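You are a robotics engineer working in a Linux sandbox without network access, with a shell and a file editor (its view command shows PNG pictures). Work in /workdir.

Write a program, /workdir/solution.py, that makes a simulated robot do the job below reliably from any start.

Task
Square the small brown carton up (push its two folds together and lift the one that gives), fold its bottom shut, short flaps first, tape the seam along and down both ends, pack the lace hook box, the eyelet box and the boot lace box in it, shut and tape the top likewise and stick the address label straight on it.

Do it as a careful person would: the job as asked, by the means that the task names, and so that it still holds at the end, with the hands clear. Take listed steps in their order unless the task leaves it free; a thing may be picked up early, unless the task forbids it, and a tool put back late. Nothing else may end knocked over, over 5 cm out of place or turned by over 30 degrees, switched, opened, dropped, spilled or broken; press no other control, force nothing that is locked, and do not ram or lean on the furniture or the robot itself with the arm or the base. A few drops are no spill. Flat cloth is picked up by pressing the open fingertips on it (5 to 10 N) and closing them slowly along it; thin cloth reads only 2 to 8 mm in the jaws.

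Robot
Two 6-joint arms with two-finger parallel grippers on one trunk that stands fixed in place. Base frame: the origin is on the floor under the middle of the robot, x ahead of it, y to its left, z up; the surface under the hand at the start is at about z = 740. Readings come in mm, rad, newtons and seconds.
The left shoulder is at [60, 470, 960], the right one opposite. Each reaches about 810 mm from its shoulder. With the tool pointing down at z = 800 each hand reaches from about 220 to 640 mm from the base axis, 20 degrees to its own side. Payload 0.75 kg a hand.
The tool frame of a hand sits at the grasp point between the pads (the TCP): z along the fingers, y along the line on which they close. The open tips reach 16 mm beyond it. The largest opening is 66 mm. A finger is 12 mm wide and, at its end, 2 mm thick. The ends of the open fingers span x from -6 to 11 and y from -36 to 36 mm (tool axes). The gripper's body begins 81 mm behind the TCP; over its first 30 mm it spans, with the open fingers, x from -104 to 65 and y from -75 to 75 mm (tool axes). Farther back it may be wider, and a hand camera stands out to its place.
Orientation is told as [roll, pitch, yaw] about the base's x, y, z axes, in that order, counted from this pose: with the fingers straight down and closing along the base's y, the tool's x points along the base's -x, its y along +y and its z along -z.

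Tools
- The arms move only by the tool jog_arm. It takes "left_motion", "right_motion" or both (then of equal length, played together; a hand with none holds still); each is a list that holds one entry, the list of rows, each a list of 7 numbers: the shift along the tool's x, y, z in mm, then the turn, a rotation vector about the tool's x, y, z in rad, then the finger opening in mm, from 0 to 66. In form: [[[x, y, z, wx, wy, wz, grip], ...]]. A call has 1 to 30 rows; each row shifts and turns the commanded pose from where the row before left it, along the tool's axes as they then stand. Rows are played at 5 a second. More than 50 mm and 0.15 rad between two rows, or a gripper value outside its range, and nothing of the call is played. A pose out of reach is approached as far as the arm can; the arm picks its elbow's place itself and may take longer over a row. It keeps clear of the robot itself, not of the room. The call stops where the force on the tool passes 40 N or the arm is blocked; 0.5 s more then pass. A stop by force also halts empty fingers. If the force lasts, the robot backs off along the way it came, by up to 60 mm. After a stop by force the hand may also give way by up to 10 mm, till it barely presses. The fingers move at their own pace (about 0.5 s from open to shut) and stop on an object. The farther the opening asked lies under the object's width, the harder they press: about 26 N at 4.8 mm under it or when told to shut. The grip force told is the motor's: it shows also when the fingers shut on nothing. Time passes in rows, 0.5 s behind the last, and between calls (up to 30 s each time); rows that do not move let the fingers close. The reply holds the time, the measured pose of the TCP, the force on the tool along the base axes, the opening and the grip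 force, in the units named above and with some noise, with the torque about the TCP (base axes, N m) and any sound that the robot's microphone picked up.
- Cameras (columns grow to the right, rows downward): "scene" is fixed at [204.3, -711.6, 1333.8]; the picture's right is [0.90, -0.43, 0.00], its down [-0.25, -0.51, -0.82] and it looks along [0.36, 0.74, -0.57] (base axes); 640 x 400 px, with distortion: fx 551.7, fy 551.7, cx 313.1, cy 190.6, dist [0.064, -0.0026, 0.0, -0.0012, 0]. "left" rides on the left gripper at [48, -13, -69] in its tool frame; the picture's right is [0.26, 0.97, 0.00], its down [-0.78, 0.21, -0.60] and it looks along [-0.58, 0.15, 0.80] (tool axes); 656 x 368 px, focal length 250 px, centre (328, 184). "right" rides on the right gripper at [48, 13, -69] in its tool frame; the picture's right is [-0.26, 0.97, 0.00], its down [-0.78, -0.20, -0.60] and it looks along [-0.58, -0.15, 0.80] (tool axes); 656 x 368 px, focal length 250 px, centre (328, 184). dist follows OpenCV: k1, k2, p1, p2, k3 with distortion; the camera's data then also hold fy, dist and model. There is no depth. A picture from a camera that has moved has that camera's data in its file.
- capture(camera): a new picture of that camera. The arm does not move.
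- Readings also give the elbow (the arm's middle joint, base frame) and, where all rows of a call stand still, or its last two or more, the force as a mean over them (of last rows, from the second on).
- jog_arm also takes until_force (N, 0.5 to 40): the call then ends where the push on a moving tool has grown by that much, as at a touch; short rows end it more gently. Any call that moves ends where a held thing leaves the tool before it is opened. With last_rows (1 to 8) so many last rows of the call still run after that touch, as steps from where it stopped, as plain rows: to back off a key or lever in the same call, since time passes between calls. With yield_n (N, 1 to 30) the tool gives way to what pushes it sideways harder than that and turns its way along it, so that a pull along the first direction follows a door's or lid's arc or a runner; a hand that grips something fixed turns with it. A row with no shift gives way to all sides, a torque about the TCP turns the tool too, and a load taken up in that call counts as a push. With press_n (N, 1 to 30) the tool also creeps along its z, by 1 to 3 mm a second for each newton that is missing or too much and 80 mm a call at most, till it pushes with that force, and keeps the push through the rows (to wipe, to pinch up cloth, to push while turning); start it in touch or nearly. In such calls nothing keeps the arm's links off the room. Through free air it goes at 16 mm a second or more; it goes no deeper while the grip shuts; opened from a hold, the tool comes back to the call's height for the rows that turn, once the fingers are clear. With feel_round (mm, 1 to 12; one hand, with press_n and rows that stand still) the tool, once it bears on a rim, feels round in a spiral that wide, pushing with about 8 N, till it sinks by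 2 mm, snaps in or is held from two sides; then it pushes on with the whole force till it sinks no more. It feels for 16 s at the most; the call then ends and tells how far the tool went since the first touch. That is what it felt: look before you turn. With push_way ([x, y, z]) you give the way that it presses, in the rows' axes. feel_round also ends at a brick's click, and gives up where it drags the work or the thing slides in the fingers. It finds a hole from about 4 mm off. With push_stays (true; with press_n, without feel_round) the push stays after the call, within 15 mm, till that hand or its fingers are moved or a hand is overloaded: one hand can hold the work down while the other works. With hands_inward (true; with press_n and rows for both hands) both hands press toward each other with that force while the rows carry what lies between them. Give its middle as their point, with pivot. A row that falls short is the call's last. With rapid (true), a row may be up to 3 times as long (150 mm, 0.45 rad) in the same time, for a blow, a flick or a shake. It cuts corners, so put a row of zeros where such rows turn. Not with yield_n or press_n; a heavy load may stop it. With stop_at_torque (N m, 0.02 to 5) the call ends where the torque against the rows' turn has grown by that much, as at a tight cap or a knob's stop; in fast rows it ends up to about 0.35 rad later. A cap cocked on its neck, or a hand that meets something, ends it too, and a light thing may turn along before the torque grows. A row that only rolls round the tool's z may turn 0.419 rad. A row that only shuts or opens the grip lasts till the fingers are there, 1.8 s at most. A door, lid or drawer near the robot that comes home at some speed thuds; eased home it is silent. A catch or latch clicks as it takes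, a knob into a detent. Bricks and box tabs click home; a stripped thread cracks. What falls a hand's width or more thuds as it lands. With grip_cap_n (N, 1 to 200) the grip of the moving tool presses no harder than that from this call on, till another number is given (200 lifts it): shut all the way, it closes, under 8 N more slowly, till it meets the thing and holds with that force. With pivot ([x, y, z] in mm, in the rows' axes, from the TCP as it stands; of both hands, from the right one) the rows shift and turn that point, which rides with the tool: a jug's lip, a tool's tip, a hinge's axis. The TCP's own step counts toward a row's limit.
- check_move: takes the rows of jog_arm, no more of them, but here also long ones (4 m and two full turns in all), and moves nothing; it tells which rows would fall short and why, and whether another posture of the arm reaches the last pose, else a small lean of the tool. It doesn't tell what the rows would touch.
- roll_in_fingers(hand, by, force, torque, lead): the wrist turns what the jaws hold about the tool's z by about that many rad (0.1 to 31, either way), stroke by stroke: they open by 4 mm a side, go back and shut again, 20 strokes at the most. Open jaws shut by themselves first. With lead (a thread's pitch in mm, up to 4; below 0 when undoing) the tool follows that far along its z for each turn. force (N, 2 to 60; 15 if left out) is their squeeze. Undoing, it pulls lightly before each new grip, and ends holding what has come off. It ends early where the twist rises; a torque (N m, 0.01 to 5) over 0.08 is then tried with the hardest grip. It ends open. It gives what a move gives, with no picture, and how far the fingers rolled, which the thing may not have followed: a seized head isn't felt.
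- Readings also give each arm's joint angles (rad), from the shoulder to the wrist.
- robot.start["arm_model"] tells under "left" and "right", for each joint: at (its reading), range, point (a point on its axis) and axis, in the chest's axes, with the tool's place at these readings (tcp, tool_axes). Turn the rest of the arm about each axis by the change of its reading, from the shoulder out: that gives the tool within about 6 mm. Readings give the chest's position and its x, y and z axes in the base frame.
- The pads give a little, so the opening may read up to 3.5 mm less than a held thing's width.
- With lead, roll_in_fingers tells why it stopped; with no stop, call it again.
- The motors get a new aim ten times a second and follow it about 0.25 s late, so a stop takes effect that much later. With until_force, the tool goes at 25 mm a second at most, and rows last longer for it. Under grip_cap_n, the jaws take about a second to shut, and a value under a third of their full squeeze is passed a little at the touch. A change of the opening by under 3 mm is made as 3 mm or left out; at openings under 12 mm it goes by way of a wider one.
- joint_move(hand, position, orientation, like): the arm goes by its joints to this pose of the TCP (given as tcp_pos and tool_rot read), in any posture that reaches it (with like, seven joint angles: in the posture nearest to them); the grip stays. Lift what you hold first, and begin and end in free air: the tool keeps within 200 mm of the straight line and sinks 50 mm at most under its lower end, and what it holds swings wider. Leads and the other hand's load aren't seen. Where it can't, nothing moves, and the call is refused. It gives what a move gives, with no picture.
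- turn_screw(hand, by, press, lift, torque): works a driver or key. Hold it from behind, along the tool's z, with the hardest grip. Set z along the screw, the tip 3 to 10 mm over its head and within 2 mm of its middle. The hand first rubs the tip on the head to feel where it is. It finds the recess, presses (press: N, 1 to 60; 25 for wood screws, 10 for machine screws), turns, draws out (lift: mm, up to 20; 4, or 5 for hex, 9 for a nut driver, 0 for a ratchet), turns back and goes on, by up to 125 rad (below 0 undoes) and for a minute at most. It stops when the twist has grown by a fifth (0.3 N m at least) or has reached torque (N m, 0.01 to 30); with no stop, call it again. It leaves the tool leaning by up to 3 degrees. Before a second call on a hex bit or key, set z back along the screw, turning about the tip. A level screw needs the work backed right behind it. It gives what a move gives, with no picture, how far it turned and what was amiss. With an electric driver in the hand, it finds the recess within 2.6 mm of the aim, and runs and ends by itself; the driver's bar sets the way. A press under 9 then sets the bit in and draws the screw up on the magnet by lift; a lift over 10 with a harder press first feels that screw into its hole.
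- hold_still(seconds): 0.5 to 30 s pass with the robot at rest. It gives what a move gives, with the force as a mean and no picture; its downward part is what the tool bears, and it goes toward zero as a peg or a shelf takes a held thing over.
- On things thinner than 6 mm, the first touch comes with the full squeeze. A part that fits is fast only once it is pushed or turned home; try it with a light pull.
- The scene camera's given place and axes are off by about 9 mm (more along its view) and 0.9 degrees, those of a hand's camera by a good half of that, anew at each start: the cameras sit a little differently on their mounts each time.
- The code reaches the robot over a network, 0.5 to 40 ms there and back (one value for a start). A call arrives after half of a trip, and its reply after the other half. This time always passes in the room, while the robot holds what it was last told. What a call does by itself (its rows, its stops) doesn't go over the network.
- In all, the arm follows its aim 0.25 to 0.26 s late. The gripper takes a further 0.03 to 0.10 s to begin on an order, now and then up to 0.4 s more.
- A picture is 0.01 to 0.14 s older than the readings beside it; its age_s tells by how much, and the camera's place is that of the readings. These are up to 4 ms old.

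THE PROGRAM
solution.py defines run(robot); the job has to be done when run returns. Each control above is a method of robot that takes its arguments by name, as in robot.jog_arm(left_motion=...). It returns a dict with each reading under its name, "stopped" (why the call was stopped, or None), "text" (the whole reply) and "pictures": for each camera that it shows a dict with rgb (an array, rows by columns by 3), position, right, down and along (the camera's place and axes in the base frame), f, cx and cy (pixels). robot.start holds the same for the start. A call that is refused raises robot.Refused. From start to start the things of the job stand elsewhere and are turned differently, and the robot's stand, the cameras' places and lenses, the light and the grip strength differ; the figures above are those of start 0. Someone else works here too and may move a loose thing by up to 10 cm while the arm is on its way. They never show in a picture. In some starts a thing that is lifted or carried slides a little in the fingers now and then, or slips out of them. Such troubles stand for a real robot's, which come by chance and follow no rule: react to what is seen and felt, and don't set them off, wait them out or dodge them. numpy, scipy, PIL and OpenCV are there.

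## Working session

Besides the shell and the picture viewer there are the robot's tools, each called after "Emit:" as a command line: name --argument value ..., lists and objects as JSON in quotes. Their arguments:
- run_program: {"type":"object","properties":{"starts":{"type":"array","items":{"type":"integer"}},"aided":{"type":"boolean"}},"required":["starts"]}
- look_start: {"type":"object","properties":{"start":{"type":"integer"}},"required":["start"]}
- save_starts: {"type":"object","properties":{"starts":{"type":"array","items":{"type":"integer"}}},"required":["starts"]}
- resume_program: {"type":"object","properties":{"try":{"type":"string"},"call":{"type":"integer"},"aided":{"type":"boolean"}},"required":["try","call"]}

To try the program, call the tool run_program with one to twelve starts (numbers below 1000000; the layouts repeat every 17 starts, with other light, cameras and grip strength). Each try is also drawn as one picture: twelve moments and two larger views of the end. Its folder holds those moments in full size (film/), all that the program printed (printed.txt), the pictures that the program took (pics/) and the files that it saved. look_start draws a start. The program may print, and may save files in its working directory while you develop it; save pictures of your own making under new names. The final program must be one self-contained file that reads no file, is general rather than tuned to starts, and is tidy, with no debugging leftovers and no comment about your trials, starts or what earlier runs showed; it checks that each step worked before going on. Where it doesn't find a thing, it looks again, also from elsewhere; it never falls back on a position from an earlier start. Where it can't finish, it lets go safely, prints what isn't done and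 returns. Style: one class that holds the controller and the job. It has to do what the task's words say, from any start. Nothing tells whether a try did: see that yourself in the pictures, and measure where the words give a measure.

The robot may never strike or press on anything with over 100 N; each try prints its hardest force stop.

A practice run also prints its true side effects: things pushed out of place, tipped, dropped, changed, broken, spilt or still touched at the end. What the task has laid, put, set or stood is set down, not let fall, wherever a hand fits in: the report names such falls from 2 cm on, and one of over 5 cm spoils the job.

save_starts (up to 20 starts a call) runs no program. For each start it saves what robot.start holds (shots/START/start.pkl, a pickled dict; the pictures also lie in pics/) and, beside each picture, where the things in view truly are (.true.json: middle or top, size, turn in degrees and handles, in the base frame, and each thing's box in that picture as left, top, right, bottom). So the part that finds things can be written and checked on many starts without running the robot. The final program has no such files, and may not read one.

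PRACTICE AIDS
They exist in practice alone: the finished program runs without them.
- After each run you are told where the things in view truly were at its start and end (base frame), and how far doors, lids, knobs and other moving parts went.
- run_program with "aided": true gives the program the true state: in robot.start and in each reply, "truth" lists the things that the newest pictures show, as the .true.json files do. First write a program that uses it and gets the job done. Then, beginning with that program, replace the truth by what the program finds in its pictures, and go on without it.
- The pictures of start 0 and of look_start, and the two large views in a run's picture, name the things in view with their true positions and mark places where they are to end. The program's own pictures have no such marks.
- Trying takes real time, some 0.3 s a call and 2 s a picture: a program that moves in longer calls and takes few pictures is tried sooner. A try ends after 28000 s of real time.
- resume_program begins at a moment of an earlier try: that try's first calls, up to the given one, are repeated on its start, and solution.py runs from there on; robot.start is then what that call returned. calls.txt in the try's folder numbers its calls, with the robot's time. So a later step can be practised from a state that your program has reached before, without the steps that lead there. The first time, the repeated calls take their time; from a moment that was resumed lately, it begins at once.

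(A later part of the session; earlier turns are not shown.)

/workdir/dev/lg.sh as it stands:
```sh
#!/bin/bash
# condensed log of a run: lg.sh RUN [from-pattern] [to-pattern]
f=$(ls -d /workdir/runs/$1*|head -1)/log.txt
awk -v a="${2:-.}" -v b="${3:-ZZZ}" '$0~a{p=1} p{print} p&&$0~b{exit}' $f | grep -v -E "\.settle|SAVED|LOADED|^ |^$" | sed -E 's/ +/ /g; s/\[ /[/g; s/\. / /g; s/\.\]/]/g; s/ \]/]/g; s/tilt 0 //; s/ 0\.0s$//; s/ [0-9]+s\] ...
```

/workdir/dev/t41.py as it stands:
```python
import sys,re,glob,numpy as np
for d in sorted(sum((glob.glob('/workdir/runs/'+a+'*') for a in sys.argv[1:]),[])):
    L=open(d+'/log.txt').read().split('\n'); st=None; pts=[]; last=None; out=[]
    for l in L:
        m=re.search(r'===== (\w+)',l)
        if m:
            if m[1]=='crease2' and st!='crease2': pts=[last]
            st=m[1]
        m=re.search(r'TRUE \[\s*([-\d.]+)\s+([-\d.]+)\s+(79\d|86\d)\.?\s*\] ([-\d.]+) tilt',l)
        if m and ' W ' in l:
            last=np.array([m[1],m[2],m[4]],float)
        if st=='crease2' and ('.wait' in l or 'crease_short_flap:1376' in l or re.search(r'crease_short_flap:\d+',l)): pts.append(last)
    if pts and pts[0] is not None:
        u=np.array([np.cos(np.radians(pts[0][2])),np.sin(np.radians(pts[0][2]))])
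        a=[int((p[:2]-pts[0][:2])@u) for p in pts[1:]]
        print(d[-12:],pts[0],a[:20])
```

```bash
cd /workdir; W=230 dev/lg.sh 097_start180 "===== crease2" "===== tape2" | head -90
```

```text
[516] ===== crease2
[516] choose right 1 room 68 [44 23 85 16 45 -109]
[518] .crease_short_flap:1411 R tip[437 -50.3 892.7] m[1.4 1.7 -0.3] F[1 2 5] 
[522] .crease_short_flap:1415 R tip[412.1 -81.6 898.7] m[0.6 2.4 5.7] F[12 12 -1] TRUE [354.6 -187.7 792] 52.0 tilt 90 W 88.5 {leftB: 90, frontB: 90, backB: 90, rightB: 90, rightT: 12}
[523] .crease_short_flap:1415 R tip[401 -97 900.8] m[1.6 3 7.5] F[11 11 1] w20.0 g0.0 TRUE [342.6 -203.7 792] 52.0 tilt 90 W 88.5 {leftB: 90, frontB: 90, backB: 90, rightB: 90, rightT: 14}
[524] .crease_short_flap:1415 R tip[396.6 -103.7 897.9] m[2.3 3 9.2] F[-7 -7 2] w35.3 g0.0 TRUE [338.6 -209.7 792] 52.0 tilt 90 W 88.5 {leftB: 90, frontB: 90, backB: 90, rightB: 90, rightT: 20}
[525] .crease_short_flap:1415 R tip[394.8 -105.5 884.4] m[1.5 2.4 9] F[-8 -8 2] TRUE [338.6 -209.7 792] 52.0 tilt 90 W 88.5 {leftB: 90, frontB: 90, backB: 90, rightB: 90, rightT: 29}
[526] .crease_short_flap:1415 R tip[398.4 -99.7 867.6] m[2.7 5.1 12.6] F[-8 -8 4] w65.0 g0.2 TRUE [336.6 -211.7 792] 52.0 tilt 90 W 88.5 {leftB: 90, frontB: 90, backB: 90, rightB: 90, rightT: 30}
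[527] .crease_short_flap:1415 R tip[405.6 -90.4 846.2] m[10.5 15.3 37.2] F[8 7 27] w64.0 g0.0 TRUE [336.6 -211.7 792] 52.0 tilt 90 W 88.5 {leftB: 90, frontB: 90, backB: 90, rightB: 90, rightT: 31}
[528] .fingers:514 R tip[402.2 -94.7 841.2] m[7.1 11 32.2] F[4 2 30] w18.4 g0.0 TRUE [342.6 -203.7 808] 52.0 tilt 90 W 88.5 {leftB: 90, frontB: 90, backB: 90, rightB: 90, rightT: 40}
[529] .wait 66.0 18.2 0.1 TRUE [342.6 -203.7 808] 52.0 tilt 90 W 88.5 {leftB: 90, frontB: 90, backB: 90, rightB: 90, rightT: 40}
[530] .fingers:514 R tip[405 -91.7 845.8] m[9.9 13.9 36.8] F[6 6 30] w63.6 g0.1 TRUE [335.6 -212.7 792] 52.0 tilt 90 W 88.5 {leftB: 90, frontB: 90, backB: 90, rightB: 90, rightT: 31}
[531] .crease_short_flap:1419 R tip[393 -103.8 850.4] m[-2.1 1.8 1.4] F[0 1 -10] w65.3 g0.1 TRUE [326.4 -226.7 796] 53.0 tilt 90 W 88.5 {leftB: 90, frontB: 90, backB: 90, rightB: 90, rightT: 24}
[532] .crease_short_flap:1420 R tip[394.2 -104.9 941.8] m[-0.9 0.8 2.8] F[-0 -0 -7] TRUE [358.8 -186.6 792] 55.0 tilt 90 W 88.5 {leftB: 90, frontB: 90, backB: 90, rightB: 90, rightT: 21}
[532] TROUBLE crease2 the fingers missed the short flap @crease_short_flaps>crease_short_flap
[533] .fingers:514 R tip[394.6 -104.8 943.5] m[-0.5 0.8 4.5] F[-0 1 -7] 
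[537] .fingers:514 L tip[378.6 468.9 1100.7] m[-2.5 -1.1 1.1] F[1 0 1] 
[540] .fingers:514 R tip[381.1 -469.1 1098] m[0 0.9 -1.7] F[7 -0 3] 
[543] .fingers:514 L tip[381.3 469.7 1098.3] m[0.2 -0.3 -1.3] F[7 0 3] 
[552] measure carton [85, 86, 87] from [363.1 -181.1 52.9 91.5 1.9 2.8 1.3 2.1] to [363.4 -183.4 55.9 90 2.1 25.3 1.6 2.8] sup 0.88 sh 0.94 TRUE [358.8 -186.6 792] 55.0 tilt 90 W 88.5 {leftB: 90, frontB: 90, backB: 90, rightB: 90,
[552] ===== crease2
[552] choose right 1 room 68 [44 22 85 18 46 -113]
[555] .crease_short_flap:1411 R tip[429.3 -48 893.7] m[-0.2 2.3 0.7] F[2 1 5] 
[559] .crease_short_flap:1415 R tip[408.4 -82.5 893.8] m[1.4 0.9 0.8] F[11 11 -3] 
[560] .crease_short_flap:1415 R tip[397.5 -98.5 895.6] m[1.8 1.6 2.4] F[11 12 -2] w20.2 g0.1 TRUE [356.8 -188.6 792] 55.0 tilt 90 W 88.5 {leftB: 90, frontB: 90, backB: 90, rightB: 90, rightT: 30}
[561] .crease_short_flap:1415 R tip[392.5 -105.4 893] m[1.5 1.7 4.3] F[-8 -8 -1] TRUE [351.8 -194.6 792] 55.0 tilt 90 W 88.5 {leftB: 90, frontB: 90, backB: 90, rightB: 90, rightT: 36}
[562] .crease_short_flap:1415 R tip[392.5 -105.6 883] m[2.4 2.8 7.6] F[-9 -9 3] w50.4 g0.0 TRUE [350.8 -196.6 792] 55.0 tilt 90 W 88.5 {leftB: 90, frontB: 90, backB: 90, rightB: 90, rightT: 43}
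[563] .crease_short_flap:1415 R tip[395 -102.3 863.6] m[2.7 2.9 8.6] F[-10 -11 5] TRUE [347.8 -200.6 792] 55.0 tilt 90 W 88.5 {leftB: 90, frontB: 90, backB: 90, rightB: 90, rightT: 56}
[564] .crease_short_flap:1415 R tip[394.5 -102.4 815.4] m[2.8 3.5 6.4] F[3 2 8] TRUE [347.8 -200.6 792] 55.0 tilt 90 W 88.5 {leftB: 90, frontB: 90, backB: 90, rightB: 90, rightT: 128}
[565] !! jog_arm [stopped in row 1 (right hand): the held thing left the tool; the commanded pose is now the measured one] [-0.9 0.5 -2.6] [4.4 4.1 0.9]
[565] .fingers:514 R tip[393.8 -101.4 813.2] m[0 0 0] F[4 4 1] w18.2 g6.3 TRUE [351.8 -193.6 792] 55.0 tilt 90 W 88.5 {leftB: 90, frontB: 90, backB: 90, rightB: 90, rightT: 149}
[566] .wait 66.0 18.1 5.4 TRUE [351.8 -193.6 792] 55.0 tilt 90 W 88.5 {leftB: 90, frontB: 90, backB: 90, rightB: 90, rightT: 149}
[567] .fingers:514 R tip[393.3 -101.7 813.3] m[-0.5 -0.3 0.2] F[-2 -2 0] TRUE [351.8 -193.6 792] 55.0 tilt 90 W 88.5 {leftB: 90, frontB: 90, backB: 90, rightB: 90, rightT: 124}
[568] .crease_short_flap:1419 R tip[392.3 -102.1 849.6] m[-1.5 -0.7 -3.6] F[-1 -0 -7] TRUE [351.8 -193.6 792] 55.0 tilt 90 W 88.5 {leftB: 90, frontB: 90, backB: 90, rightB: 90, rightT: 90}
[569] .crease_short_flap:1420 R tip[392.3 -100.9 938.5] m[-1.5 0.4 -4.6] F[0 0 -7] 
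[574] measure carton [88, 89] from [363.4 -183.4 55.9 90 2.1 90 1.6 2.8] to [356.2 -193 55.7 93.2 1.9 90 1.8 3.3] sup 0.89 sh 0.91 TRUE [351.8 -193.6 792] 55.0 tilt 90 W 88.5 {leftB: 90, frontB: 90, backB: 90, rightB: 90, rightT: 
[574] choose right 1 room 66 [41 7 108 -0 96 -103]
[576] .crease_short_flap:1411 R tip[256.6 -305.2 894.1] m[0.4 -0.8 1.1] F[2 2 5] 
[577] .crease_short_flap:1415 R tip[277.7 -272.9 894.3] m[-1 -1.6 1.3] F[-10 -12 1] w11.3 g0.0 TRUE [354.5 -190.6 792] 56.0 tilt 90 W 88.5 {leftB: 90, frontB: 90, backB: 90, leftT: 15, rightB: 90, rightT: 90}
[578] .crease_short_flap:1415 R tip[289.2 -255.5 894.2] m[-0.9 -0.8 0.9] F[-11 -12 2] TRUE [358.5 -184.6 792] 56.0 tilt 90 W 88.5 {leftB: 90, frontB: 90, backB: 90, leftT: 27, rightB: 90, rightT: 90}
[579] .crease_short_flap:1415 R tip[294.7 -248.1 888.6] m[-0.1 -0.3 -0.1] F[8 8 -0] w35.0 g0.2 TRUE [362.5 -179.6 792] 56.0 tilt 90 W 88.5 {leftB: 90, frontB: 90, backB: 90, leftT: 34, rightB: 90, rightT: 90}
[580] .crease_short_flap:1415 R tip[296.5 -246.3 880.1] m[0.8 0.1 4.7] F[7 8 5] TRUE [364.5 -176.6 792] 56.0 tilt 90 W 88.5 {leftB: 90, frontB: 90, backB: 90, leftT: 39, rightB: 90, rightT: 90}
[581] .crease_short_flap:1415 R tip[296 -246.8 861.1] m[2.5 2.9 6.1] F[9 8 6] TRUE [367.5 -172.6 792] 56.0 tilt 90 W 88.5 {leftB: 90, frontB: 90, backB: 90, leftT: 55, rightB: 90, rightT: 90}
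[582] .crease_short_flap:1415 R tip[299.5 -243.5 826] m[5.4 5.3 17] F[-6 -5 38] w63.4 g0.1 TRUE [367.5 -172.6 792] 56.0 tilt 90 W 88.5 {leftB: 90, frontB: 90, backB: 90, leftT: 111, rightB: 90, rightT: 90}
[583] .fingers:514 R tip[302.7 -239.9 826] m[8.7 9 17] F[-2 -0 33] w33.2 g24.9 TRUE [362.5 -180.6 792] 56.0 tilt 90 W 88.5 {leftB: 90, frontB: 90, backB: 90, leftT: 112, rightB: 90, rightT: 90}
[584] .wait 66.0 32.9 24.4 TRUE [362.5 -180.6 792] 56.0 tilt 90 W 88.5 {leftB: 90, frontB: 90, backB: 90, leftT: 112, rightB: 90, rightT: 90}
[585] !! jog_arm [stopped in row 1 (right hand): the force on the tool passed its limit at 41 N (the readings are from after the stop); the commanded pose is now the measured one] [-0.3 0.4 -0.1] [-1.2 0.2 -1.8]
[585] .fingers:514 R tip[300.5 -241.6 822.3] m[0 0 0] F[-1 0 -2] w58.2 g0.0 TRUE [362.5 -181.6 792] 56.0 tilt 90 W 88.5 {leftB: 90, frontB: 90, backB: 90, leftT: 111, rightB: 90, rightT: 90}
[585] TROUBLE crease2 the move was stopped (stopped in row 1 (right hand): the force on the tool passed its limit at 41 N (the readings are from after the stop); the commanded pose is now the measured one) @crease_short_flaps>crea
[586] .fingers:514 R tip[300.8 -241.2 823.2] m[0.3 0.4 1] F[1 1 -1] TRUE [358.5 -186.6 792] 56.0 tilt 90 W 88.5 {leftB: 90, frontB: 90, backB: 90, leftT: 106, rightB: 90, rightT: 90}
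[590] .fingers:514 L tip[379.8 472.6 1097.4] m[0 0 0] F[-0 0 0] TRUE [358.5 -186.6 792] 56.0 tilt 90 W 88.5 {leftB: 90, frontB: 90, backB: 90, leftT: 67, rightB: 90, rightT: 90}
[594] .fingers:514 R tip[381.2 -471.5 1101.9] m[0.1 -1.5 2.3] F[4 1 -2] 
[597] .fingers:514 L tip[382 468.7 1098.4] m[0.9 -1.3 -1.2] F[8 1 4] 
[606] measure carton [90, 91, 92] from [356.2 -193 55.7 93.2 1.9 90 1.8 3.3] to [364.4 -184.4 56.8 90.7 2.6 90 0.6 49.1] sup 0.89 sh 0.96 TRUE [358.5 -186.6 792] 56.0 tilt 90 W 88.5 {leftB: 90, frontB: 90, backB: 90, leftT: 67, ri
[606] ===== crease2
[606] choose right 1 room 68 [44 22 85 19 46 -115]
[609] .crease_short_flap:1411 R tip[426.8 -51.3 893.9] m[-1.2 -0.8 0.9] F[2 1 5] 
[612] .crease_short_flap:1415 R tip[408.1 -82.7 892.5] m[1.9 1.2 -0.5] F[12 11 -2] 
[613] .crease_short_flap:1415 R tip[396.9 -99.9 892.7] m[1.8 0.9 -0.6] F[10 9 -1] 
[614] .crease_short_flap:1415 R tip[391.7 -106.4 889.8] m[1.2 1.4 1] F[-9 -9 -2] 
[615] .crease_short_flap:1415 R tip[391.4 -108.8 875.9] m[1.6 0.4 0.4] F[-11 -11 -1] 
[616] .crease_short_flap:1415 R tip[393.1 -105.6 855.9] m[1.3 0.3 0.9] F[-12 -11 -1] 
[617] .crease_short_flap:1415 R tip[393 -104.4 810.6] m[1.7 2.3 1.6] F[4 2 6] TRUE [358.5 -186.6 792] 56.0 tilt 90 W 88.5 {leftB: 90, frontB: 90, backB: 90, leftT: 67, rightB: 90, rightT: 120}
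[618] .fingers:514 R tip[392.1 -103.5 808.9] m[0.8 3.2 -0.1] F[-2 -1 6] w18.1 g5.4 TRUE [351.5 -195.6 792] 56.0 tilt 90 W 88.5 {leftB: 90, frontB: 90, backB: 90, leftT: 67, rightB: 90, rightT: 153}
[619] .wait 66.0 17.8 3.8 TRUE [351.5 -195.6 792] 56.0 tilt 90 W 88.5 {leftB: 90, frontB: 90, backB: 90, leftT: 67, rightB: 90, rightT: 154}
[620] .fingers:514 R tip[391.7 -104.1 808.3] m[0.4 2.6 -0.7] F[-2 -2 3] TRUE [351.5 -195.6 792] 56.0 tilt 90 W 88.5 {leftB: 90, frontB: 90, backB: 90, leftT: 67, rightB: 90, rightT: 128}
[621] .crease_short_flap:1419 R tip[390.8 -103.9 847.5] m[-0.5 2.8 -1.5] F[-0 -0 -8] TRUE [351.5 -195.6 792] 56.0 tilt 90 W 88.5 {leftB: 90, frontB: 90, backB: 90, leftT: 67, rightB: 90, rightT: 93}
[622] .crease_short_flap:1420 R tip[391.3 -105.5 937.8] m[0 1.3 -1.2] F[-1 -1 -7] 
[626] measure carton [93, 94] from [364.4 -184.4 56.8 90.7 2.6 90 0.6 49.1] to [356.2 -195.7 56.7 93.5 2.1 90 1.2 49.6] sup 0.89 sh 0.97 TRUE [351.5 -195.6 792] 56.0 tilt 90 W 88.5 {leftB: 90, frontB: 90, backB: 90, leftT: 67, rig
[626] choose right 1 room 65 [41 6 108 -1 96 -104]
[628] .crease_short_flap:1411 R tip[258.1 -308.6 892.3] m[0 0.2 -0.7] F[1 1 5] 
[629] .crease_short_flap:1415 R tip[280.1 -274.9 892.5] m[0.1 0.5 -0.5] F[-9 -9 0] 
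[630] .crease_short_flap:1415 R tip[290 -257.2 892.7] m[-1.1 1.3 -0.5] F[-9 -9 0] 
[631] .crease_short_flap:1415 R tip[295.3 -250.7 887.5] m[-0.4 0.8 -1.3] F[9 10 -2] 
[632] .crease_short_flap:1415 R tip[296.3 -248.9 874.1] m[-0.3 1.4 -1.3] F[10 9 -3] 
[633] .crease_short_flap:1415 R tip[294.8 -251.8 855.2] m[0.4 1.7 0.2] F[10 9 -2] TRUE [351.5 -195.6 792] 56.0 tilt 90 W 88.5 {leftB: 90, frontB: 90, backB: 90, leftT: 75, rightB: 90, rightT: 93}
[634] .crease_short_flap:1415 R tip[298.3 -249.7 817.8] m[3.4 2.9 8.8] F[-2 -1 25] w64.3 g0.1 TRUE [351.5 -195.6 792] 56.0 tilt 90 W 88.5 {leftB: 90, frontB: 90, backB: 90, leftT: 111, rightB: 90, rightT: 93}
[635] .fingers:514 R tip[298.9 -249.2 817.4] m[3.9 3.5 8.4] F[-2 0 29] w55.0 g24.8 TRUE [350.5 -198.6 792] 56.0 tilt 90 W 88.5 {leftB: 90, frontB: 90, backB: 90, leftT: 112, rightB: 90, rightT: 93}
[636] .wait 66.0 54.4 25.9 TRUE [350.4 -197.7 792] 56.0 tilt 90 W 88.6 {leftB: 90, frontB: 90, backB: 90, leftT: 112, rightB: 90, rightT: 93}
[637] .fingers:514 R tip[298.6 -249.6 815.8] m[3.7 3 6.8] F[-4 -4 21] w65.4 g0.1 TRUE [350.4 -197.7 792] 56.0 tilt 90 W 88.6 {leftB: 90, frontB: 90, backB: 90, leftT: 112, rightB: 90, rightT: 93}
[638] .crease_short_flap:1419 R tip[295.4 -253.5 848.5] m[0.4 -0.8 -0.5] F[-1 -0 -8] TRUE [349.4 -199.7 792] 56.0 tilt 90 W 88.6 {leftB: 90, frontB: 90, backB: 90, leftT: 82, rightB: 90, rightT: 93}
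[639] .crease_short_flap:1420 R tip[295.4 -253.2 938] m[0.4 -0.5 -1] F[0 1 -8] TRUE [349.4 -199.7 792] 56.0 tilt 90 W 88.6 {leftB: 90, frontB: 90, backB: 90, leftT: 67, rightB: 90, rightT: 93}
[646] measure carton [95, 96, 97] from [356.2 -195.7 56.7 93.5 2.1 90 1.2 90] to [355.2 -197 57 90.7 2.4 90 0.6 90] sup 0.90 sh 0.96 TRUE [349.4 -199.7 792] 56.0 tilt 90 W 88.6 {leftB: 90, frontB: 90, backB: 90, leftT: 67, rightB:
[647] ===== tape2
```

```bash
cd /workdir; sed -n 1,150p src/10_head.py; python3 dev/t41.py 097; python3 dev/t41.py 095
```

```text
"""Square up, shut, tape, fill and label the small brown carton.

Lengths are in mm and forces in N. Joint angles are in rad, all other angles in degrees. A pose is a tuple
(position, axes) or (position, axes, force that the tool is to exert), in the base frame.
"""
from contextlib import contextmanager, suppress
from functools import partial
from itertools import product
from types import SimpleNamespace as Record

import cv2
import numpy as np
from scipy.ndimage import map_coordinates
from scipy.optimize import least_squares
from scipy.spatial.transform import Rotation

X, Y, Z = np.eye(3)
UPRIGHT = np.c_[X, Z, -Y]
TABLE = 740.0

# The arms: shoulder, upper arm, forearm and hand, with six joints each.
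SIDE = {'left': -1, 'right': 1}
UPPER_ARM, ELBOW_OFFSET, FOREARM, HAND = np.hypot(300, 60), np.arctan2(60, 300), 300.0, 200.0
JOINT_LOW = np.array([-3.054, -1.815, 0.035, -3.054, -1.8326, -3.054])
JOINT_HIGH = np.array([1.75, 1.2217, 3.1067, 3.054, 2.199, 3.054])
JOINT_STEP = np.array([0.08, 0.08, 0.08, 0.13, 0.13, 0.14])
STIFFNESS = np.array([280, 240, 350, 55, 120, 14.0])  # N m per rad
FRICTION = np.array([3.3, 9, 8, 4.4, 5, 3.4]) / 1000  # rad by which a moving joint trails
SAG = np.array([0, 2.8, 1.4, 8, 2.5, 0]) / 1000  # rad per N m of the arm's own weight
DOWN = np.diag([-1.0, 1, -1])
FINGERTIP = np.array([3, 0, 17.0])

# Spheres (x, y, z, radius) in tool axes that cover a finger and the rest of the hand.
FINGER_SPHERES = np.array([[3, 2, 12, 6], [2, 4, 0, 9], [1, 6, -15, 13], [0, 6, -32, 19], [0, 6, -52, 25]], float)
HAND_SPHERES = np.array([[0, y, -85, 21] for y in (-58, -30, 0, 30, 58)] + [
    [54, 12, -82, 16], [54, -12, -82, 16], [32, 0, -98, 19], [-55, 0, -118, 25], [-92, 8, -119, 29],
    [-92, -8, -119, 29], [-10, 0, -120, 35], [-10, 0, -157, 35]], float)

# Places (middle, half size) that the arms keep out of: table, own base and mast, leaflet and wall.
ROOM = [((400, 0, TABLE - 200), (900, 1500, 200)), ((-40, 0, 650), (200, 900, 192)), ((-200, 0, 1200), (220, 200, 600)),
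        ((820, -190, 900), (200, 230, 200)), ((920, 0, 1000), (200, 1500, 600))]

# Colours as (log red/green, log blue/green), counted from those of the green mat.
COLOURS = {'mat': [(0, 0)], 'card': [(0.42, -0.175)], 'white': [(0.21, 0.16)], 'red': [(1.15, 0.03)],
           'amber': [(0.54, -0.45), (0.66, -0.75)], 'yellow': [(0.44, -1.15), (0.42, -0.75)], 'green': [(-0.32, -0.36)],
           'blue': [(-0.12, 0.58)], 'cloth': [(0.85, -0.3)]}

# The carton's half length, half width and half height between its creases, its flaps and its card.
LONG, SHORT, HIGH, FLAP, CARD = 100.0, 70.0, 50.5, 70.0, 3.5
GOODS = {'lace hook box': ('blue', (80, 50, 35)), 'eyelet box': ('yellow', (70, 50, 32)),
         'boot lace box': ('green', (115, 44, 30))}
# Where the carton is best worked on (x, y, yaw), and how far it may be placed off that.
FOLDING_SPOT, BOTTOM_SPOT, TOP_SPOT, TURNED_YAW = (350, -185, 92), (369, -180, 35), (364, -180, 53), 25
SHIFTS = sorted((np.hypot(x, y) / 12 + abs(yaw) / 4, (x, y, yaw))
                for x, y, yaw in product(range(-120, 121, 10), range(-120, 121, 10), (0, 4, -4, 8, -8)))
RIGHTMOST_SPOT, BOARD_SHIFT = (370, -200, 43), 38
BOARD, LABEL, FEEDER = (140, 250, 9), (114, 76, 0.4), (118, 120, 75)

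# Where the goods go in the carton (see by_carton), their lean on the way in, and the grasp's dip and offset.
STOWAGE = {'lace hook box': Record(along=-32, across=17, depth=94.5, lean=10, grasp=(66, 20)),
           'eyelet box': Record(along=33, across=19, depth=94.5, lean=-10, grasp=(66, 18)),
           'boot lace box': Record(along=0, across=0, depth=60.5, lean=0, grasp=(76, 22))}
PASSING_GRASPS = [(heading, dip, beyond, depth) for dip, beyond, depth in ((70, 0, 2), (55, 0, 2), (45, -15, 4), (36, -22, 6))
                  for heading in (0, 180)]
PASSING_SPOTS = sorted(product(range(260, 560, 20), range(-100, 120, 20), (0, -30, 30, -60, 60)),
                       key=lambda spot: abs(spot[0] - 300) / 8 + abs(spot[1] + 20) + abs(spot[2]) / 2)
LABEL_GRASPS = list(product((40, 30, 48, 0, 15), (20, 28), (90, -90)))

# How each hand folds a flap: which one, how far aside, and choices for its dip (at first, at last) and its roll.
SHORT_PUSHERS = {'right': (3, 0, [(35, 42), (50, 55)], (180, 0)), 'left': (1, 0, [(35, 42)], (0, 180))}
LONG_PUSHERS = {'right': (0, 10, [(45, 55), (58, 66)], (180, 0)), 'left': (2, 28, [(38, 36)], (0,))}

# Where the left hand holds the shut flaps (see holding): astride the seam, and beside it.
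ON_SEAM, BY_SEAM = (-52, -2, 0, -25), (0, 55, 0, 0)

# How a short flap is creased: the opening, the leading fingertip's place inside and above the flap's crease, and how
# far the hand leans over the flap, which keeps the carton from sliding away.
CREASING = [(12, -42, 50, 30), (12, -2, 50, 30), (21, 22, 48, 30), (36, 38, 42, 22), (51, 48, 31, 10), (66, 52, 15, 0),
            (66, 53, -31, 0)]

# Ways to set the hands at the lying carton, in order of liking.
STOPS = [*product((0, 15, -15, 30, -30), (46, 50, 54), (90, -90)), (45, 46, -90), (-45, 46, 90)]
ROLLS = [(90,), (-90,)]
CLAMP_ROLLS = 0, -12, -24, 30, 55
RAISINGS = list(product((0, 20, -20, 35), (12, 20, 27)))

# The tape gun in its own axes: x from handle to nose, z along the axle of the roll.
GUN_ROLL, GUN_ROLLER, GUN_GRIP = np.array([33.5, 7, 0]), np.array([141.5, -50.5, 0]), np.array([-77, -17.5, -3])
GUN_WEIGHT, GUN_DROOP = 4.9, 7.1
GUN_PUSH, GUN_TWIST = 8, 7  # a firm push of the roller on a wall, and how far that twists the gun in the fingers
FAR_STARTS = (78, -45), (75, -45), (72, -45), (69, -36)  # the gun's pitch, and the roller's height from the top
NEAR_PITCHES = 38, 40, 41.5
PRESSINGS = [(0.45, 0), (0.6, 0), (0.75, 0), (0.9, 0), (1.05, 0), (1.2, 0), (1.1, 13), (1.1, -13), (1.1, -30), (1.1, 30),
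             (1.5, 0), (1.5, 13), (1.5, -13)]  # how firmly the roller is pressed on, and how far aside of its aim
WALL = LONG + CARD + 12  # from the carton's middle to the roller's axle, with the roller on an end wall


# ---------------------------------------------------------------------------------------------------- geometry

def unit(v):
    return np.asarray(v, float) / np.linalg.norm(v)


def level(azimuth):
    """The level direction at this angle from x."""
    return np.array([np.cos(np.radians(azimuth)), np.sin(np.radians(azimuth)), 0])


def bearing(v):
    return np.degrees(np.arctan2(v[1], v[0]))


def wrap(angle, period=360):
    return (angle + period / 2) % period - period / 2


def blend(a, b, angle):
    """The direction a, turned by the angle toward b."""
    return a * np.cos(np.radians(angle)) + b * np.sin(np.radians(angle))


def spin(axis, rad):
    """Rotations about base axis 0, 1 or 2, for one angle or an array of them."""
    i, j = (axis + 1) % 3, (axis + 2) % 3
    m = np.zeros(np.shape(rad) + (3, 3))
    m[..., axis, axis] = 1
    m[..., i, i] = m[..., j, j] = np.cos(rad)
    m[..., j, i], m[..., i, j] = np.sin(rad), -np.sin(rad)
    return m


def turn(vector):
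    """The rotation with this rotation vector."""
    return Rotation.from_rotvec(np.radians(vector)).as_matrix()


def yawed(angle):
    return spin(2, np.radians(angle))


def rotvec(axes):
    return Rotation.from_matrix(axes).as_rotvec()


def frame(z, x):
    """Tool axes with this z, and with x as near to the given direction as can be."""
    y = unit(np.cross(z, x))
    return np.c_[np.cross(y, unit(z)), y, unit(z)]


097_start170 [ 377.5 -190.4   48. ] [0, -27, -48, -60, -65, -80, -81, -81, -83, -83, -83, -104, -118, -123, -126, -127, -127, -127, -129, -134]
097_start171 [ 366.9 -184.6   54. ] [0, -1, -21, -25, -25, -31, -31, -12, -12, -12, -12, -9, 5, 12, 14, 19, 19, 2, 2, 2]
097_start174 [ 355.5 -179.5   55. ] [0, 0, -19, -27, -27, -34, -34, -16, -16, -16, -16, -6, 7, 13, 14, 22, 22, 0, 0, 0]
097_start177 [ 350.  -174.5   51. ] [0, -17, -41, -51, -57, -73, -78, -78, -79, -79, -79, -84, -84, -98, -100, -97, -106, -108, -110, -110]
097_start180 [ 357.6 -183.7   52. ] [0, -4, -24, -32, -32, -34, -34, -34, -53, -1, -1, -1, -4, -12, -14, -19, -19, -11, -11, -11]
097_start181 [ 373.6 -175.    54. ] [0, -6, -22, -27, -27, -31, -31, -11, -11, -11, -11, -11, 0, 9, 10, 16, 16, 0, 0, 0]
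097_start182 [ 350.3 -188.4   53. ] [0, -5, -28, -30, -30, -37, -37, -14, -14, -14, -14, -12, -5, 5, 6, 13, 13, -7, -8, -8]
097_start183 [ 360.3 -183.4   53. ] [0, 0, -17, -23, -23, -29, -29, -9, -9, -9, -9, -2, 11, 20, 21, 27, 27, 2, 2, 2]
097_start184 [ 362.9 -184.5   54. ] [0, -5, -24, -31, -31, -34, -35, -35, -53, -4, -4, -4, -7, -13, -18, -23, -23, -14, -14, -14]
097_start185 [ 353.3 -181.4   53. ] [0, -1, -20, -22, -22, -28, -28, -10, -10, -10, -10, -3, 9, 18, 22, 29, 29, 4, 4, 4]
095_start153 [ 375.  -172.8   53. ] [0, -6, -18, -33, -43, -64, -64, -71, -71, -71, -71, -73, -84, -95, -95, -81, -81, -81, -81, -77]
095_start154 [ 367.1 -180.7   53. ] [0, -2, -14, -22, -31, -31, -13, -13, -13, -13, -13, -5, 5, 17, 17, -1, -1, -1]
095_start155 [ 363.1 -176.1   55. ] [0, -4, -10, -21, -30, -30, -11, -11, -11, -11, -6, 0, 13, 23, 23, 6, 6, 6]
095_start157 [ 359.2 -175.5   53. ] [0, -4, -13, -22, -31, -31, -9, -9, -9, -9, -9, 0, 11, 16, 16, 5, 5, 5]
095_start159 [ 360.5 -180.5   52. ] [0, -5, -12, -23, -34, -34, -11, -11, -11, -11, -11, -3, 10, 18, 18, -2, -2, -2]
095_start161 [ 364.9 -176.5   54. ] [0, -6, -17, -26, -33, -33, -11, -11, -11, -11, -7, -1, 12, 19, 19, 1, 1, 1]
095_start162 [ 366.6 -182.4   53. ] [0, -1, -12, -19, -29, -29, -7, -7, -7, -7, -6, 4, 15, 24, 24, 10, 10, 10]
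095_start163 [ 358.4 -183.6   52. ] [0, -6, -16, -24, -34, -34, -12, -12, -12, -12, -9, 0, 9, 18, 18, 3, 3, 3]
095_start164 [ 362.9 -187.6   54. ] [0, -3, -16, -24, -31, -31, -12, -12, -12, -12, -11, -4, 7, 15, 15, 0, 0, 0]
095_start168 [ 358.2 -182.5   53. ] [0, -1, -11, -14, -24, -24, -9, -9, -9, -9, -9, -1, 9, 19, 19, 3, 3, 3]
```

```bash
cd /workdir; W=260 dev/lg.sh 097_start177 "===== pack0" "===== crease2" | sed -E 's/\{leftB: 90, frontB: 90, backB: 90, rightB: 90/{/; s/tilt 90 W [0-9.]+//' | head -90
```

```text
[487] ===== pack0
[491] measure carton [87, 88] from [368.4 -178.8 52.6 91.5 1.8 3.5 1 1.3] to [367.6 -178.1 52.5 91.7 0.8 2.1 1.5 15.3] sup 0.95 sh 0.98 TRUE [361.8 -180.5 792] 52.0  {leftB: 94, frontB: 90, backB: 90, rightB: 93}
[491] choose left (0, 70, 0, 2) room 14 [43 -10 143 -25 35 66]
[493] measure lace hook box [89] from [321.8 320.3 3.5 749] to [320.2 321.7 3.3 749] sup 0.81 sh 0.99 TRUE [322.0, 318.0, 766.0] -87.0 tilt 0
[494] .pick:1788 L tip[322 322.1 788.2] m[-1.3 0.2 -1.8] F[-6 3 3] TRUE [361.8 -180.5 792] 52.0  {leftB: 94, frontB: 90, backB: 90, rightB: 93}
[497] .pick:1790 L tip[323.1 322.2 766.4] m[-0.1 0.3 1.4] F[1 -2 5] 
[501] .fingers:514 L tip[321.5 322.7 764] m[-1.7 0.8 -1] F[4 -5 -1] w49.6 g28.8 
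[502] .pick:1795 L tip[321.4 320.9 837.2] m[-1.8 -1.1 2.2] F[0 1 -11] w49.6 g28.9 
[504] .set_down:503 L tip[301.3 3 773] m[-1.7 3 -3] F[1 -3 2] w49.6 g29.3 
[508] .set_down:506 L tip[301.7 0.8 767] m[-1.3 0.8 -1] F[-5 13 2] w49.6 g28.9 
[509] .set_down:506 L tip[301.6 1.3 763.3] m[-1.4 1.3 -0.7] F[-5 12 2] w49.6 g28.8 
[510] .set_down:506 L tip[301.6 0.7 759.2] m[-1.4 0.7 -0.8] F[-3 9 2] w49.6 g28.9 
[511] .set_down:506 L tip[301.7 0.7 756.5] m[-1.3 0.7 0.5] F[-3 12 5] w49.6 g29.3 
[512] .set_down:506 L tip[302.4 -0.1 756.7] m[-0.6 -0.1 4.7] F[-6 14 8] w49.6 g28.6 
[513] .fingers:514 L tip[302.9 -0.5 753.5] m[-0.1 -0.5 1.5] F[-4 12 4] 
[514] .lay_down:1834 L tip[303.1 -4.3 849] m[0.1 -4.3 7] F[-1 0 -5] 
[515] choose right (0, 66, 20, -4) room 21 [73 34 80 -26 61 85]
[518] measure lace hook box [90] from [300 0 0 740] to [304.9 0.2 -0.3 740] sup 1.00 sh 0.99 TRUE [299.0, -4.0, 757.0] -91.0 tilt 0
[519] .pick:1788 R tip[329.7 0.4 784.7] m[0.7 0.3 -2.6] F[-5 -13 4] 
[523] .pick:1790 R tip[326.7 -0.3 764.6] m[-2.4 -0.4 2.3] F[-0 4 5] 
[525] .fingers:514 R tip[328.7 0.1 761.8] m[-0.4 -0 -0.4] F[-4 -8 4] w49.6 g29.3 
[526] .pick:1795 R tip[329.3 -1.4 829.1] m[0.2 -1.5 -3.1] F[1 1 -9] w49.6 g29.1 
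[526] choose right 1 room 74 [37 15 90 23 83 -110]
[532] .pack:1865 R tip[335.2 -164.2 895.6] m[1.6 0.3 4.8] F[1 2 3] w49.6 g29.6 
[533] .pack:1866 R tip[318.3 -175.2 834.7] m[2.7 2.9 4] F[1 0 2] w49.6 g29.2 
[535] .pack:1868 R tip[316.7 -177.8 776.9] m[1 0.3 2.7] F[1 0 2] w49.6 g28.7 
[536] .fingers:514 R tip[316.1 -177.3 776.2] m[0.4 0.8 2] F[-3 -2 3] TRUE [361.8 -180.5 792] 52.0  {leftB: 90, frontB: 90, backB: 90, rightB: 93}
[537] .pack:1873 R tip[317.2 -176.7 832.6] m[1.6 1.5 1.9] F[-2 0 -7] 
[538] .pack:1873 R tip[333.7 -162.8 892.8] m[0.1 1.7 2] F[2 1 -5] 
[539] .pack:1873 R tip[334.7 -164.5 960.7] m[1.1 -0 -0.1] F[1 0 -6] 
[541] measure lace hook box [91] from [334.3 -193.5 142.5 749] to [332.9 -196.2 142 749] sup 1.00 sh 1.00 TRUE [326.0, -199.0, 765.0] 52.0 tilt 0
[542] ===== pack1
[546] measure carton [92, 93] from [367.6 -178.1 52.5 91.7 0.8 2.1 1.5 15.3] to [367.5 -177.9 52.5 91.8 0.5 2.2 1.8 14] sup 0.95 sh 0.93 TRUE [361.8 -180.5 792] 52.0  {leftB: 90, frontB: 90, backB: 90, rightB: 93}
[546] choose left (0, 70, 0, 2) room 11 [54 3 129 -26 40 76]
[548] measure eyelet box [94] from [329 234 2.9 749] to [326.5 234.4 3.7 749] sup 0.92 sh 0.91 TRUE [327.0, 231.0, 765.0] -87.0 tilt 0
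[549] .pick:1788 L tip[329.4 236.1 787.2] m[-0.1 1.5 0.2] F[-5 5 3] 
[550] .pick:1790 L tip[330.5 235.9 761.4] m[1 1.3 -0.6] F[1 -3 5] 
[553] .fingers:514 L tip[330.6 234.6 762] m[1.1 0 -0] F[0 1 -0] w49.4 g28.6 
[554] .pick:1795 L tip[328 233.5 833.9] m[-1.5 -1.1 1.9] F[-0 -0 -10] w49.4 g28.9 
[556] .set_down:503 L tip[301.3 1.6 771.4] m[-1.7 1.6 -1.6] F[1 -2 2] w49.4 g28.5 
[560] .set_down:506 L tip[304.3 -4.1 769.8] m[1.3 -4.1 4.8] F[-3 5 3] w49.4 g28.9 
[561] .set_down:506 L tip[304.6 -4.6 766.4] m[1.6 -4.6 5.4] F[-1 3 3] w49.4 g29.3 
[562] .set_down:508 L tip[304.2 -1.2 766.3] m[1.2 -1.2 2.3] F[2 -2 -6] w49.4 g29.4 
[563] .fingers:514 L tip[304.2 -2.3 767.9] m[1.3 -2.3 3.9] F[4 -10 -5] 
[564] .lay_down:1834 L tip[302 -2.6 860] m[-1 -2.6 6] F[0 1 -6] 
[565] choose right (0, 66, 18, -4) room 18 [73 35 80 -27 60 85]
[568] measure eyelet box [95] from [300 0 0 740] to [304.4 -0.9 -0.2 740] sup 1.00 sh 0.94 TRUE [298.0, -5.0, 756.0] -90.0 tilt 0
[569] .pick:1788 R tip[326.1 1 780.8] m[-0.5 2.1 -3.5] F[-6 -12 4] 
[573] .pick:1790 R tip[327.5 1.6 765] m[0.9 2.7 5.7] F[1 2 5] 
[575] .fingers:514 R tip[326.7 -2 759.7] m[0.1 -1 0.4] F[-2 -8 3] w49.6 g29.2 
[576] .pick:1795 R tip[322.3 -3.5 825.7] m[-4.3 -2.5 -3.6] F[0 -0 -9] w49.6 g28.9 
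[576] choose right 1 room 73 [37 18 85 23 84 -109]
[581] .pack:1865 R tip[347.8 -148.8 890.2] m[1.8 0.5 2.5] F[1 0 4] w49.6 g29.0 
[582] .pack:1866 R tip[354.8 -128.2 829.8] m[0.5 -0.7 2.1] F[3 1 3] w49.6 g28.9 
[584] .pack:1868 R tip[351.9 -125.1 774.9] m[-2.4 2.5 3.7] F[-5 -4 11] w49.6 g28.7 
[585] .fingers:514 R tip[351.8 -123.5 775.1] m[-2.5 4.1 3.9] F[-2 -3 12] TRUE [361.8 -180.5 792] 52.0  {}
[586] .pack:1873 R tip[353.7 -125.5 829.2] m[-0.6 2.1 1.5] F[-1 0 -8] 
[587] .pack:1873 R tip[346.1 -149.2 888.4] m[0.1 0.1 0.7] F[-0 0 -7] 
[588] .pack:1873 R tip[347.8 -149.1 960.3] m[1.8 0.2 2.6] F[-0 0 -7] 
[590] measure eyelet box [96] from [372.2 -140.6 142.5 749] to [372.5 -135.7 142.7 749] sup 0.93 sh 0.63 TRUE [365.0, -140.0, 763.0] 52.0 tilt 0
[591] ===== pack2
[595] measure carton [97, 98] from [367.5 -177.9 52.5 91.8 0.5 2.2 1.8 14] to [367.5 -178 52.4 91.7 0.7 2 1.3 12.8] sup 0.95 sh 0.87 TRUE [361.8 -180.5 792] 52.0  {}
[595] choose left (0, 70, 0, 2) room 10 [61 15 112 -25 48 84]
[597] measure boot lace box [99] from [334.9 154.2 6.7 749] to [331.9 150.9 3.8 749] sup 1.00 sh 0.87 TRUE [331.0, 147.0, 764.0] -87.0 tilt 0
[598] .pick:1788 L tip[333.1 153 785.6] m[-1.8 2 0.6] F[-3 3 4] 
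[602] .pick:1790 L tip[332.5 151.8 758.8] m[-2.4 0.7 -1.2] F[0 -1 4] 
[605] .fingers:514 L tip[335.3 149.3 761.4] m[0.4 -1.8 1.4] F[0 1 0] w42.6 g28.3 
[606] .pick:1795 L tip[333.7 148.6 830.3] m[-1.2 -2.4 0.3] F[0 1 -8] w42.6 g29.0 
[608] .set_down:503 L tip[302.4 2.6 769.4] m[-0.6 2.6 -1.6] F[2 -2 3] w42.6 g28.9 
[612] .set_down:506 L tip[302.6 -0.6 764.5] m[-0.4 -0.6 1.5] F[0 -1 4] w42.6 g28.1 
[613] .set_down:506 L tip[302 0.2 759.5] m[-1 0.2 0.5] F[-1 3 3] w42.6 g29.1 
[614] .set_down:506 L tip[301.8 -0.1 755.4] m[-1.2 -0.1 0.4] F[-0 2 3] w42.6 g28.6 
[615] .set_down:506 L tip[302.1 -0.9 752.5] m[-0.9 -0.9 1.5] F[0 1 7] w42.6 g28.7 
[616] .set_down:506 L tip[302.4 -1.4 752.6] m[-0.6 -1.4 5.6] F[-2 4 10] w42.6 g29.4 
[617] .set_down:508 L tip[302.7 -1 752.7] m[-0.3 -1 2.7] F[3 -7 -5] w42.6 g28.7 
[618] .fingers:514 L tip[302.1 -0 753.1] m[-0.9 -0 3.1] F[1 -2 -3] 
[619] .lay_down:1834 L tip[302.8 -2.1 841.9] m[-0.2 -2.1 1.9] F[0 1 -7] 
[620] choose right (0, 76, 22, -4) room 16 [68 37 74 -14 65 73]
[622] measure boot lace box [100] from [300 0 0 740] to [302.7 -0.2 -0.8 740] sup 1.00 sh 0.95 TRUE [297.0, -4.0, 755.0] -91.0 tilt 0
[623] .pick:1788 R tip[322.8 0.7 780.2] m[-3.1 1.2 -1.6] F[-4 -9 4] 
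[625] .pick:1790 R tip[327.1 -5.1 750.6] m[1.2 -4.5 -6.2] F[-4 -9 4] 
[629] .fingers:514 R tip[325.8 0.2 761.5] m[-0.1 0.7 4.7] F[-6 -9 1] w42.8 g29.1 
[630] .pick:1795 R tip[325.2 -0 827.6] m[-0.7 0.5 0.8] F[0 0 -7] w42.8 g28.8 
[630] choose right 1 room 76 [40 15 88 14 80 -105]
[634] .pack:1865 R tip[350.3 -163 888.9] m[1.1 0.9 3.6] F[3 0 7] w42.6 g27.5 TRUE [359.8 -179.5 792] 52.0 tilt 88 W 88.3 {, frontT: -4}
[635] .pack:1866 R tip[355.6 -163.9 837.5] m[6.5 -0 12.2] F[3 -1 18] w42.6 g27.3 TRUE [350.8 -172.5 792] 52.0  {, frontT: -4, backT: 7}
[639] .pack:1868 R tip[342.8 -157.9 801.9] m[-6.3 6 -0.9] F[-2 4 19] w42.8 g26.9 TRUE [349.8 -171.5 792] 52.0  {, frontT: -4, backT: 44}
[640] .fingers:514 R tip[340.6 -157.1 799] m[-8.5 6.8 -3.8] F[-2 6 15] TRUE [350.8 -171.5 792] 52.0  {, backT: 47}
[641] .pack:1873 R tip[345.2 -167 814.1] m[-4 -3.1 -11.2] F[-1 -1 -7] TRUE [350 -174.5 792] 51.0  {, backT: 32}
[642] .pack:1873 R tip[345.1 -165.8 871.6] m[-4 -1.9 -13.7] F[0 0 -7] TRUE [350 -174.5 792] 51.0  {, backT: 22}
```

```bash
cd /workdir; cat dev/harness.py | head -120
```

```text
# ======================================================================== dev harness
import sys, pickle, time, traceback, marshal, types, glob, os, json
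np.set_printoptions(precision=1, suppress=True, linewidth=220)
class Spy:
    def __init__(y, robot, s): y.r = robot; y.s = s
    def __getattr__(y, k): return getattr(y.r, k)
    def capture(y, camera):
        y.got = r = y.r.capture(camera=camera); y.s.n += 1; y.s.take(r); return r
class Dev(CartonPacker):
    def __init__(s, robot):
        s.n = 0; s.T = {}; s.shots = []; s.trace = []; s.out = open('log.txt', 'w', buffering=1); s.t0 = time.time()
        super().__init__(Spy(robot, s)); s.take(robot.start)
    def log(s, *a): print(f"[{s.n} {s.reply['time']:.0f}s]", *a, file=s.out)
    def take(s, r):
        s.fresh = {t['name'].replace('small brown carton ', ''): t for t in r.get('truth', [])}; s.T.update(s.fresh)
    def call(s, control, **k):
        s.n += 1
        try: r = super().call(control, **k)
        except s.robot.Refused as e: s.n -= 1; s.log('  REFUSED', control, str(e)[:200]); raise
        s.take(r)
        ex = [x for x in r['text'].split('\n') if not x.startswith(('left_', 'right_', 'chest', 'time', 'right joints', 'left joints', 'stops so far', 'Stops so far'))]
        if ex and control != 'capture': s.log('  !!', control, [x[:200] for x in ex], np.array(r['left_force']), np.array(r['right_force']))
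        return r
    def snap(s, camera):
        v = super().snap(camera); r = s.reply; v.index = len(s.shots)
        s.shots.append(dict(n=s.n, cam=camera, reply={k: x for k, x in r.items() if k not in ('pictures', 'truth')}, T=dict(s.T), fresh=list(s.fresh),
            nominal=s.nominal, pic={k: x for k, x in s.robot.got['pictures'][camera].items() if k != 'rgb'}, mount=dict(s.mount), off={h: s.arm[h].offset for h in SIDE},
            things={k: t.at.copy() for k, t in s.things.items()}, stage=getattr(s, 'stage', '')))
        return v
    def name_of(s, thing): return next((k for k, t in s.things.items() if t is thing), str(thing.colours))
    def measure(s, views, thing, guess):
        at, sup = super().measure(views, thing, guess)
        s.log('  measure', s.name_of(thing), [v.index for v in views], 'from', np.array(guess), 'to', at, f'sup {sup:.2f} sh {s.share(views, thing.colours, thing.shape(at)):.2f}', s.true_of(thing)); return at, sup
    def true_of(s, thing):
        if len(thing.colours) == 4: return ''
        k = {'card': 'small brown carton', 'blue': 'lace hook box', 'yellow': 'eyelet box', 'green': 'boot lace box', 'white': 'address label', 'red': 'red tape gun'}[thing.colours[0]]
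        if s.name_of(thing) == 'board': k = 'goods board'
        t = s.T.get(k)
        if not t: return ''
        if k == 'small brown carton' and 'left wall' in s.T:
            W = s.T['left wall']['now']; fl = {k.replace(' flap', '').replace(' bottom', 'B').replace(' top', 'T'): round(v['now']) for k, v in s.T.items() if 'flap' in k and abs(v['now']) > 2}
            c = np.array(t['centre'], float)
            if c[2] > 770:
                sg = 1 if c[2] > 830 else -1; u = level(t['yaw']); v = np.cross(Z, u) * sg; c = c + v * 1.75 + blend(u, v, W) * 70
            return f"TRUE {c} {t['yaw']} tilt {t['tilt']} W {W} {fl}"
        return f"TRUE {t['centre']} {t['yaw']} tilt {t['tilt']}"
    def align(s, views, colours, shape, guess, *a):
        at, sup = super().align(views, colours, shape, guess, *a)
        if len(guess) < 3: s.log('  align', [v.index for v in views], at, f'sup {sup:.2f}', s.T.get('red tape gun', {}).get('centre'))
        return at, sup
    def calibrate(s, views):
        sup = super().calibrate(views); s.log('calibrate', f'{sup:.2f}', s.things['carton'].at, s.true_of(s.things['carton']), {h: np.degrees(a.offset) for h, a in s.arm.items()}, s.mount); return sup
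    def choose(s, hand, options, *a, **k):
        t = time.time(); seen = []; b = super().choose(hand, ((seen.append(o) or o) for o in options), *a, **k)
        if sys._getframe(1).f_code.co_name == 'prepare' and b.room < 5: s.log('  WHY', [why(s, hand, p, *a[:2]) for c, p in seen[:8]])
        if sys._getframe(1).f_code.co_name == 'prepare' and (b.room < 5 or getattr(b, 'choice', 0) is not None): s.log('  choose', hand, getattr(b, 'choice', None), f'room {b.room:.0f}', np.degrees(getattr(b, 'start', 0)).round(), f'{time.time() - t:.1f}s')
        return b
    def follow(s, paths, pushes=None):
        try:
            super().follow(paths, pushes)
            if getattr(s, 'watch', 0) and s.arm['right'].held and s.arm['right'].push.any(): s.snap('scene')
        finally:
            for h in paths:
                a = s.arm[h]; s.trace.append(dict(h=h, n=s.n, who=sys._getframe(1).f_code.co_name, cmd=inverse(h, [a.command], np.sign(a.goal[4]))[0], q=s.read_joints(h), sense=a.sense, push=a.push, held=bool(a.loads), F=s.reply[h + '_force'], adrift=a.adrift, rows=len(paths[h]), last=np.diff(np.array(paths[h])[-3:], axis=0)))
            f = sys._getframe(1)
            while f.f_code.co_name in ('play', 'move', 'nudge', 'follow', 'roll', 'press_on', 'fold_both', 'dab'): f = f.f_back
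            if f.f_code.co_name not in ('travel', 'withdraw'):
                out = ''
                for h in SIDE:
                    a = s.arm[h]
                    if h in paths or a.push.any():
                        p, R = s.pose(h); out += f" {h[0].upper()} tip{(p + R @ a.tip).round(1)} m{s.miss(h)} F{np.array(s.reply[h + '_force']).round()}" + (f" w{s.width(h)} g{s.reply[h + '_grasp_force']}" if abs(s.width(h) - a.grip) > 0.5 else '')
                if s.arm['right'].held and s.arm['right'].held[0] == 'tape gun' and 'red tape gun' in s.fresh and type(s) is Dev and 'carton' in s.things: out += s.roller()
                c = s.things.get('carton'); tr = s.true_of(c) if c else ''
                s.log(f'   .{f.f_code.co_name}:{f.f_lineno}', out.replace('[ ', '[').replace('  ', ' ').replace('. ', ' ').replace('.]', ']'), tr if tr != getattr(s, 'tr', '') else ''); s.tr = tr
    def wait(s, seconds):
        r = super().wait(seconds)
        if seconds > 1: s.log('   .wait', r['left_width'], r['right_width'], r['right_grasp_force'], s.true_of(s.things['carton']))
        return r
    def sight_gun(s):
        s.stage0, s.stage = getattr(s, 'stage', ''), 'sight'
        try: super().sight_gun()
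        finally: s.stage = s.stage0; s.log('  SIGHT aside', s.aside)
    def roller(s):
        g = s.T['red tape gun']; c = np.array(g['centre'], float); d = np.array(g['handles'][0]) - c; G0 = s.pose('right')[1] @ s.arm['right'].grasp[1].T
        def f(w):
            G = turn(w) @ G0; y = np.radians(g['yaw'])
            return np.r_[(G @ [-93.4, -17.5, 0] - d) / .5, (np.degrees(np.arccos(np.clip(G[2, 2], -1, 1))) - g['tilt']) / .3, (G[1, 0] * np.cos(y) - G[0, 0] * np.sin(y)) / (.005 * np.hypot(G[0, 0], G[1, 0]) + 1e-3)]
        w = least_squares(f, np.zeros(3)).x; G = turn(w) @ G0; t = s.T['small brown carton']; u = level(t['yaw']); v = np.cross(Z, u) * (1 if t['centre'][2] > 830 else -1)
        m = np.array(t['centre'], float) + v * 1.75 + blend(u, v, s.T['left wall']['now']) * 70 + Z * 53.5; far = u * np.sign(u @ level(s.things['carton'].at[2])); B = np.c_[far, np.cross(Z, far), Z]
        return f" ROLLER{(c + G @ GUN_ROLLER - m) @ B} turned{w @ G0} axle{np.degrees(G[:, 2] @ B)[[0, 2]]}"
    def err(s, h, tag=''):
        s.log('  ', tag, h, 'at', s.pose(h)[0], 'miss', s.miss(h), 'F', np.array(s.reply[h + '_force']), 'w', s.width(h))
    def save(s, name):
        import copy
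        d = {k: v for k, v in s.__dict__.items() if k not in ('robot', 'reply', 'trace', 'shots', 'out', 't0', 'res')}
        d['things'] = {k: (t.colours, t.at, {a: b for a, b in vars(t).items() if a not in ('colours', 'at', 'shape', 'bulk')}, pack_fn(t.shape), pack_fn(t.bulk)) for k, t in s.things.items()}
        d['arm'] = {h: Record(**{**vars(a), 'held': a.held and (a.held[0], Record(**{**vars(a.held[1]), 'shape': pack_fn(a.held[1].shape), 'bulk': pack_fn(a.held[1].bulk)}))}) for h, a in s.arm.items()}
        pickle.dump(d, open(name + '.pkl', 'wb')); s.log('SAVED', name, 'call', s.n)
    def load(s, path):
        d = pickle.load(open(path, 'rb')); T = dict(s.T)
        d['things'] = {k: Record(colours=c, at=at, shape=unpack_fn(a), bulk=unpack_fn(b), **rest) for k, (c, at, rest, a, b) in d['things'].items()}
        for a in d['arm'].values():
            if a.held: a.held[1].shape, a.held[1].bulk = unpack_fn(a.held[1].shape), unpack_fn(a.held[1].bulk)
        s.__dict__.update(d); s.T.update(T)
        if 'spot' not in d and hasattr(s.things['carton'], 'rim'): s.spot = np.array(TOP_SPOT if s.things['carton'].rim < 880 else (385, -150, 37), float)
        for t in [*s.things.values(), *(a.held[1] for a in s.arm.values() if a.held)]: t.least = getattr(t, 'least', -np.inf)
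    def dump(s): pickle.dump(s.shots, open('shots.pkl', 'wb')); pickle.dump(s.trace, open('trace.pkl', 'wb'))
def pack_fn(f):
    if f is None: return None
    return f.__closure__[0].cell_contents if f.__closure__ else f.__name__
def unpack_fn(x): return None if x is None else globals()[x] if isinstance(x, str) else resting(x)
def run(robot):
    s = Dev(robot)
    try: job(s)
    except Exception: s.log('EXC', traceback.format_exc()[-1500:]); print('EXC', traceback.format_exc()[-120:])
    finally: s.log('END real', round(time.time() - s.t0)); s.dump()
def why(s,hand,poses,ignore=(),opening=None):
```

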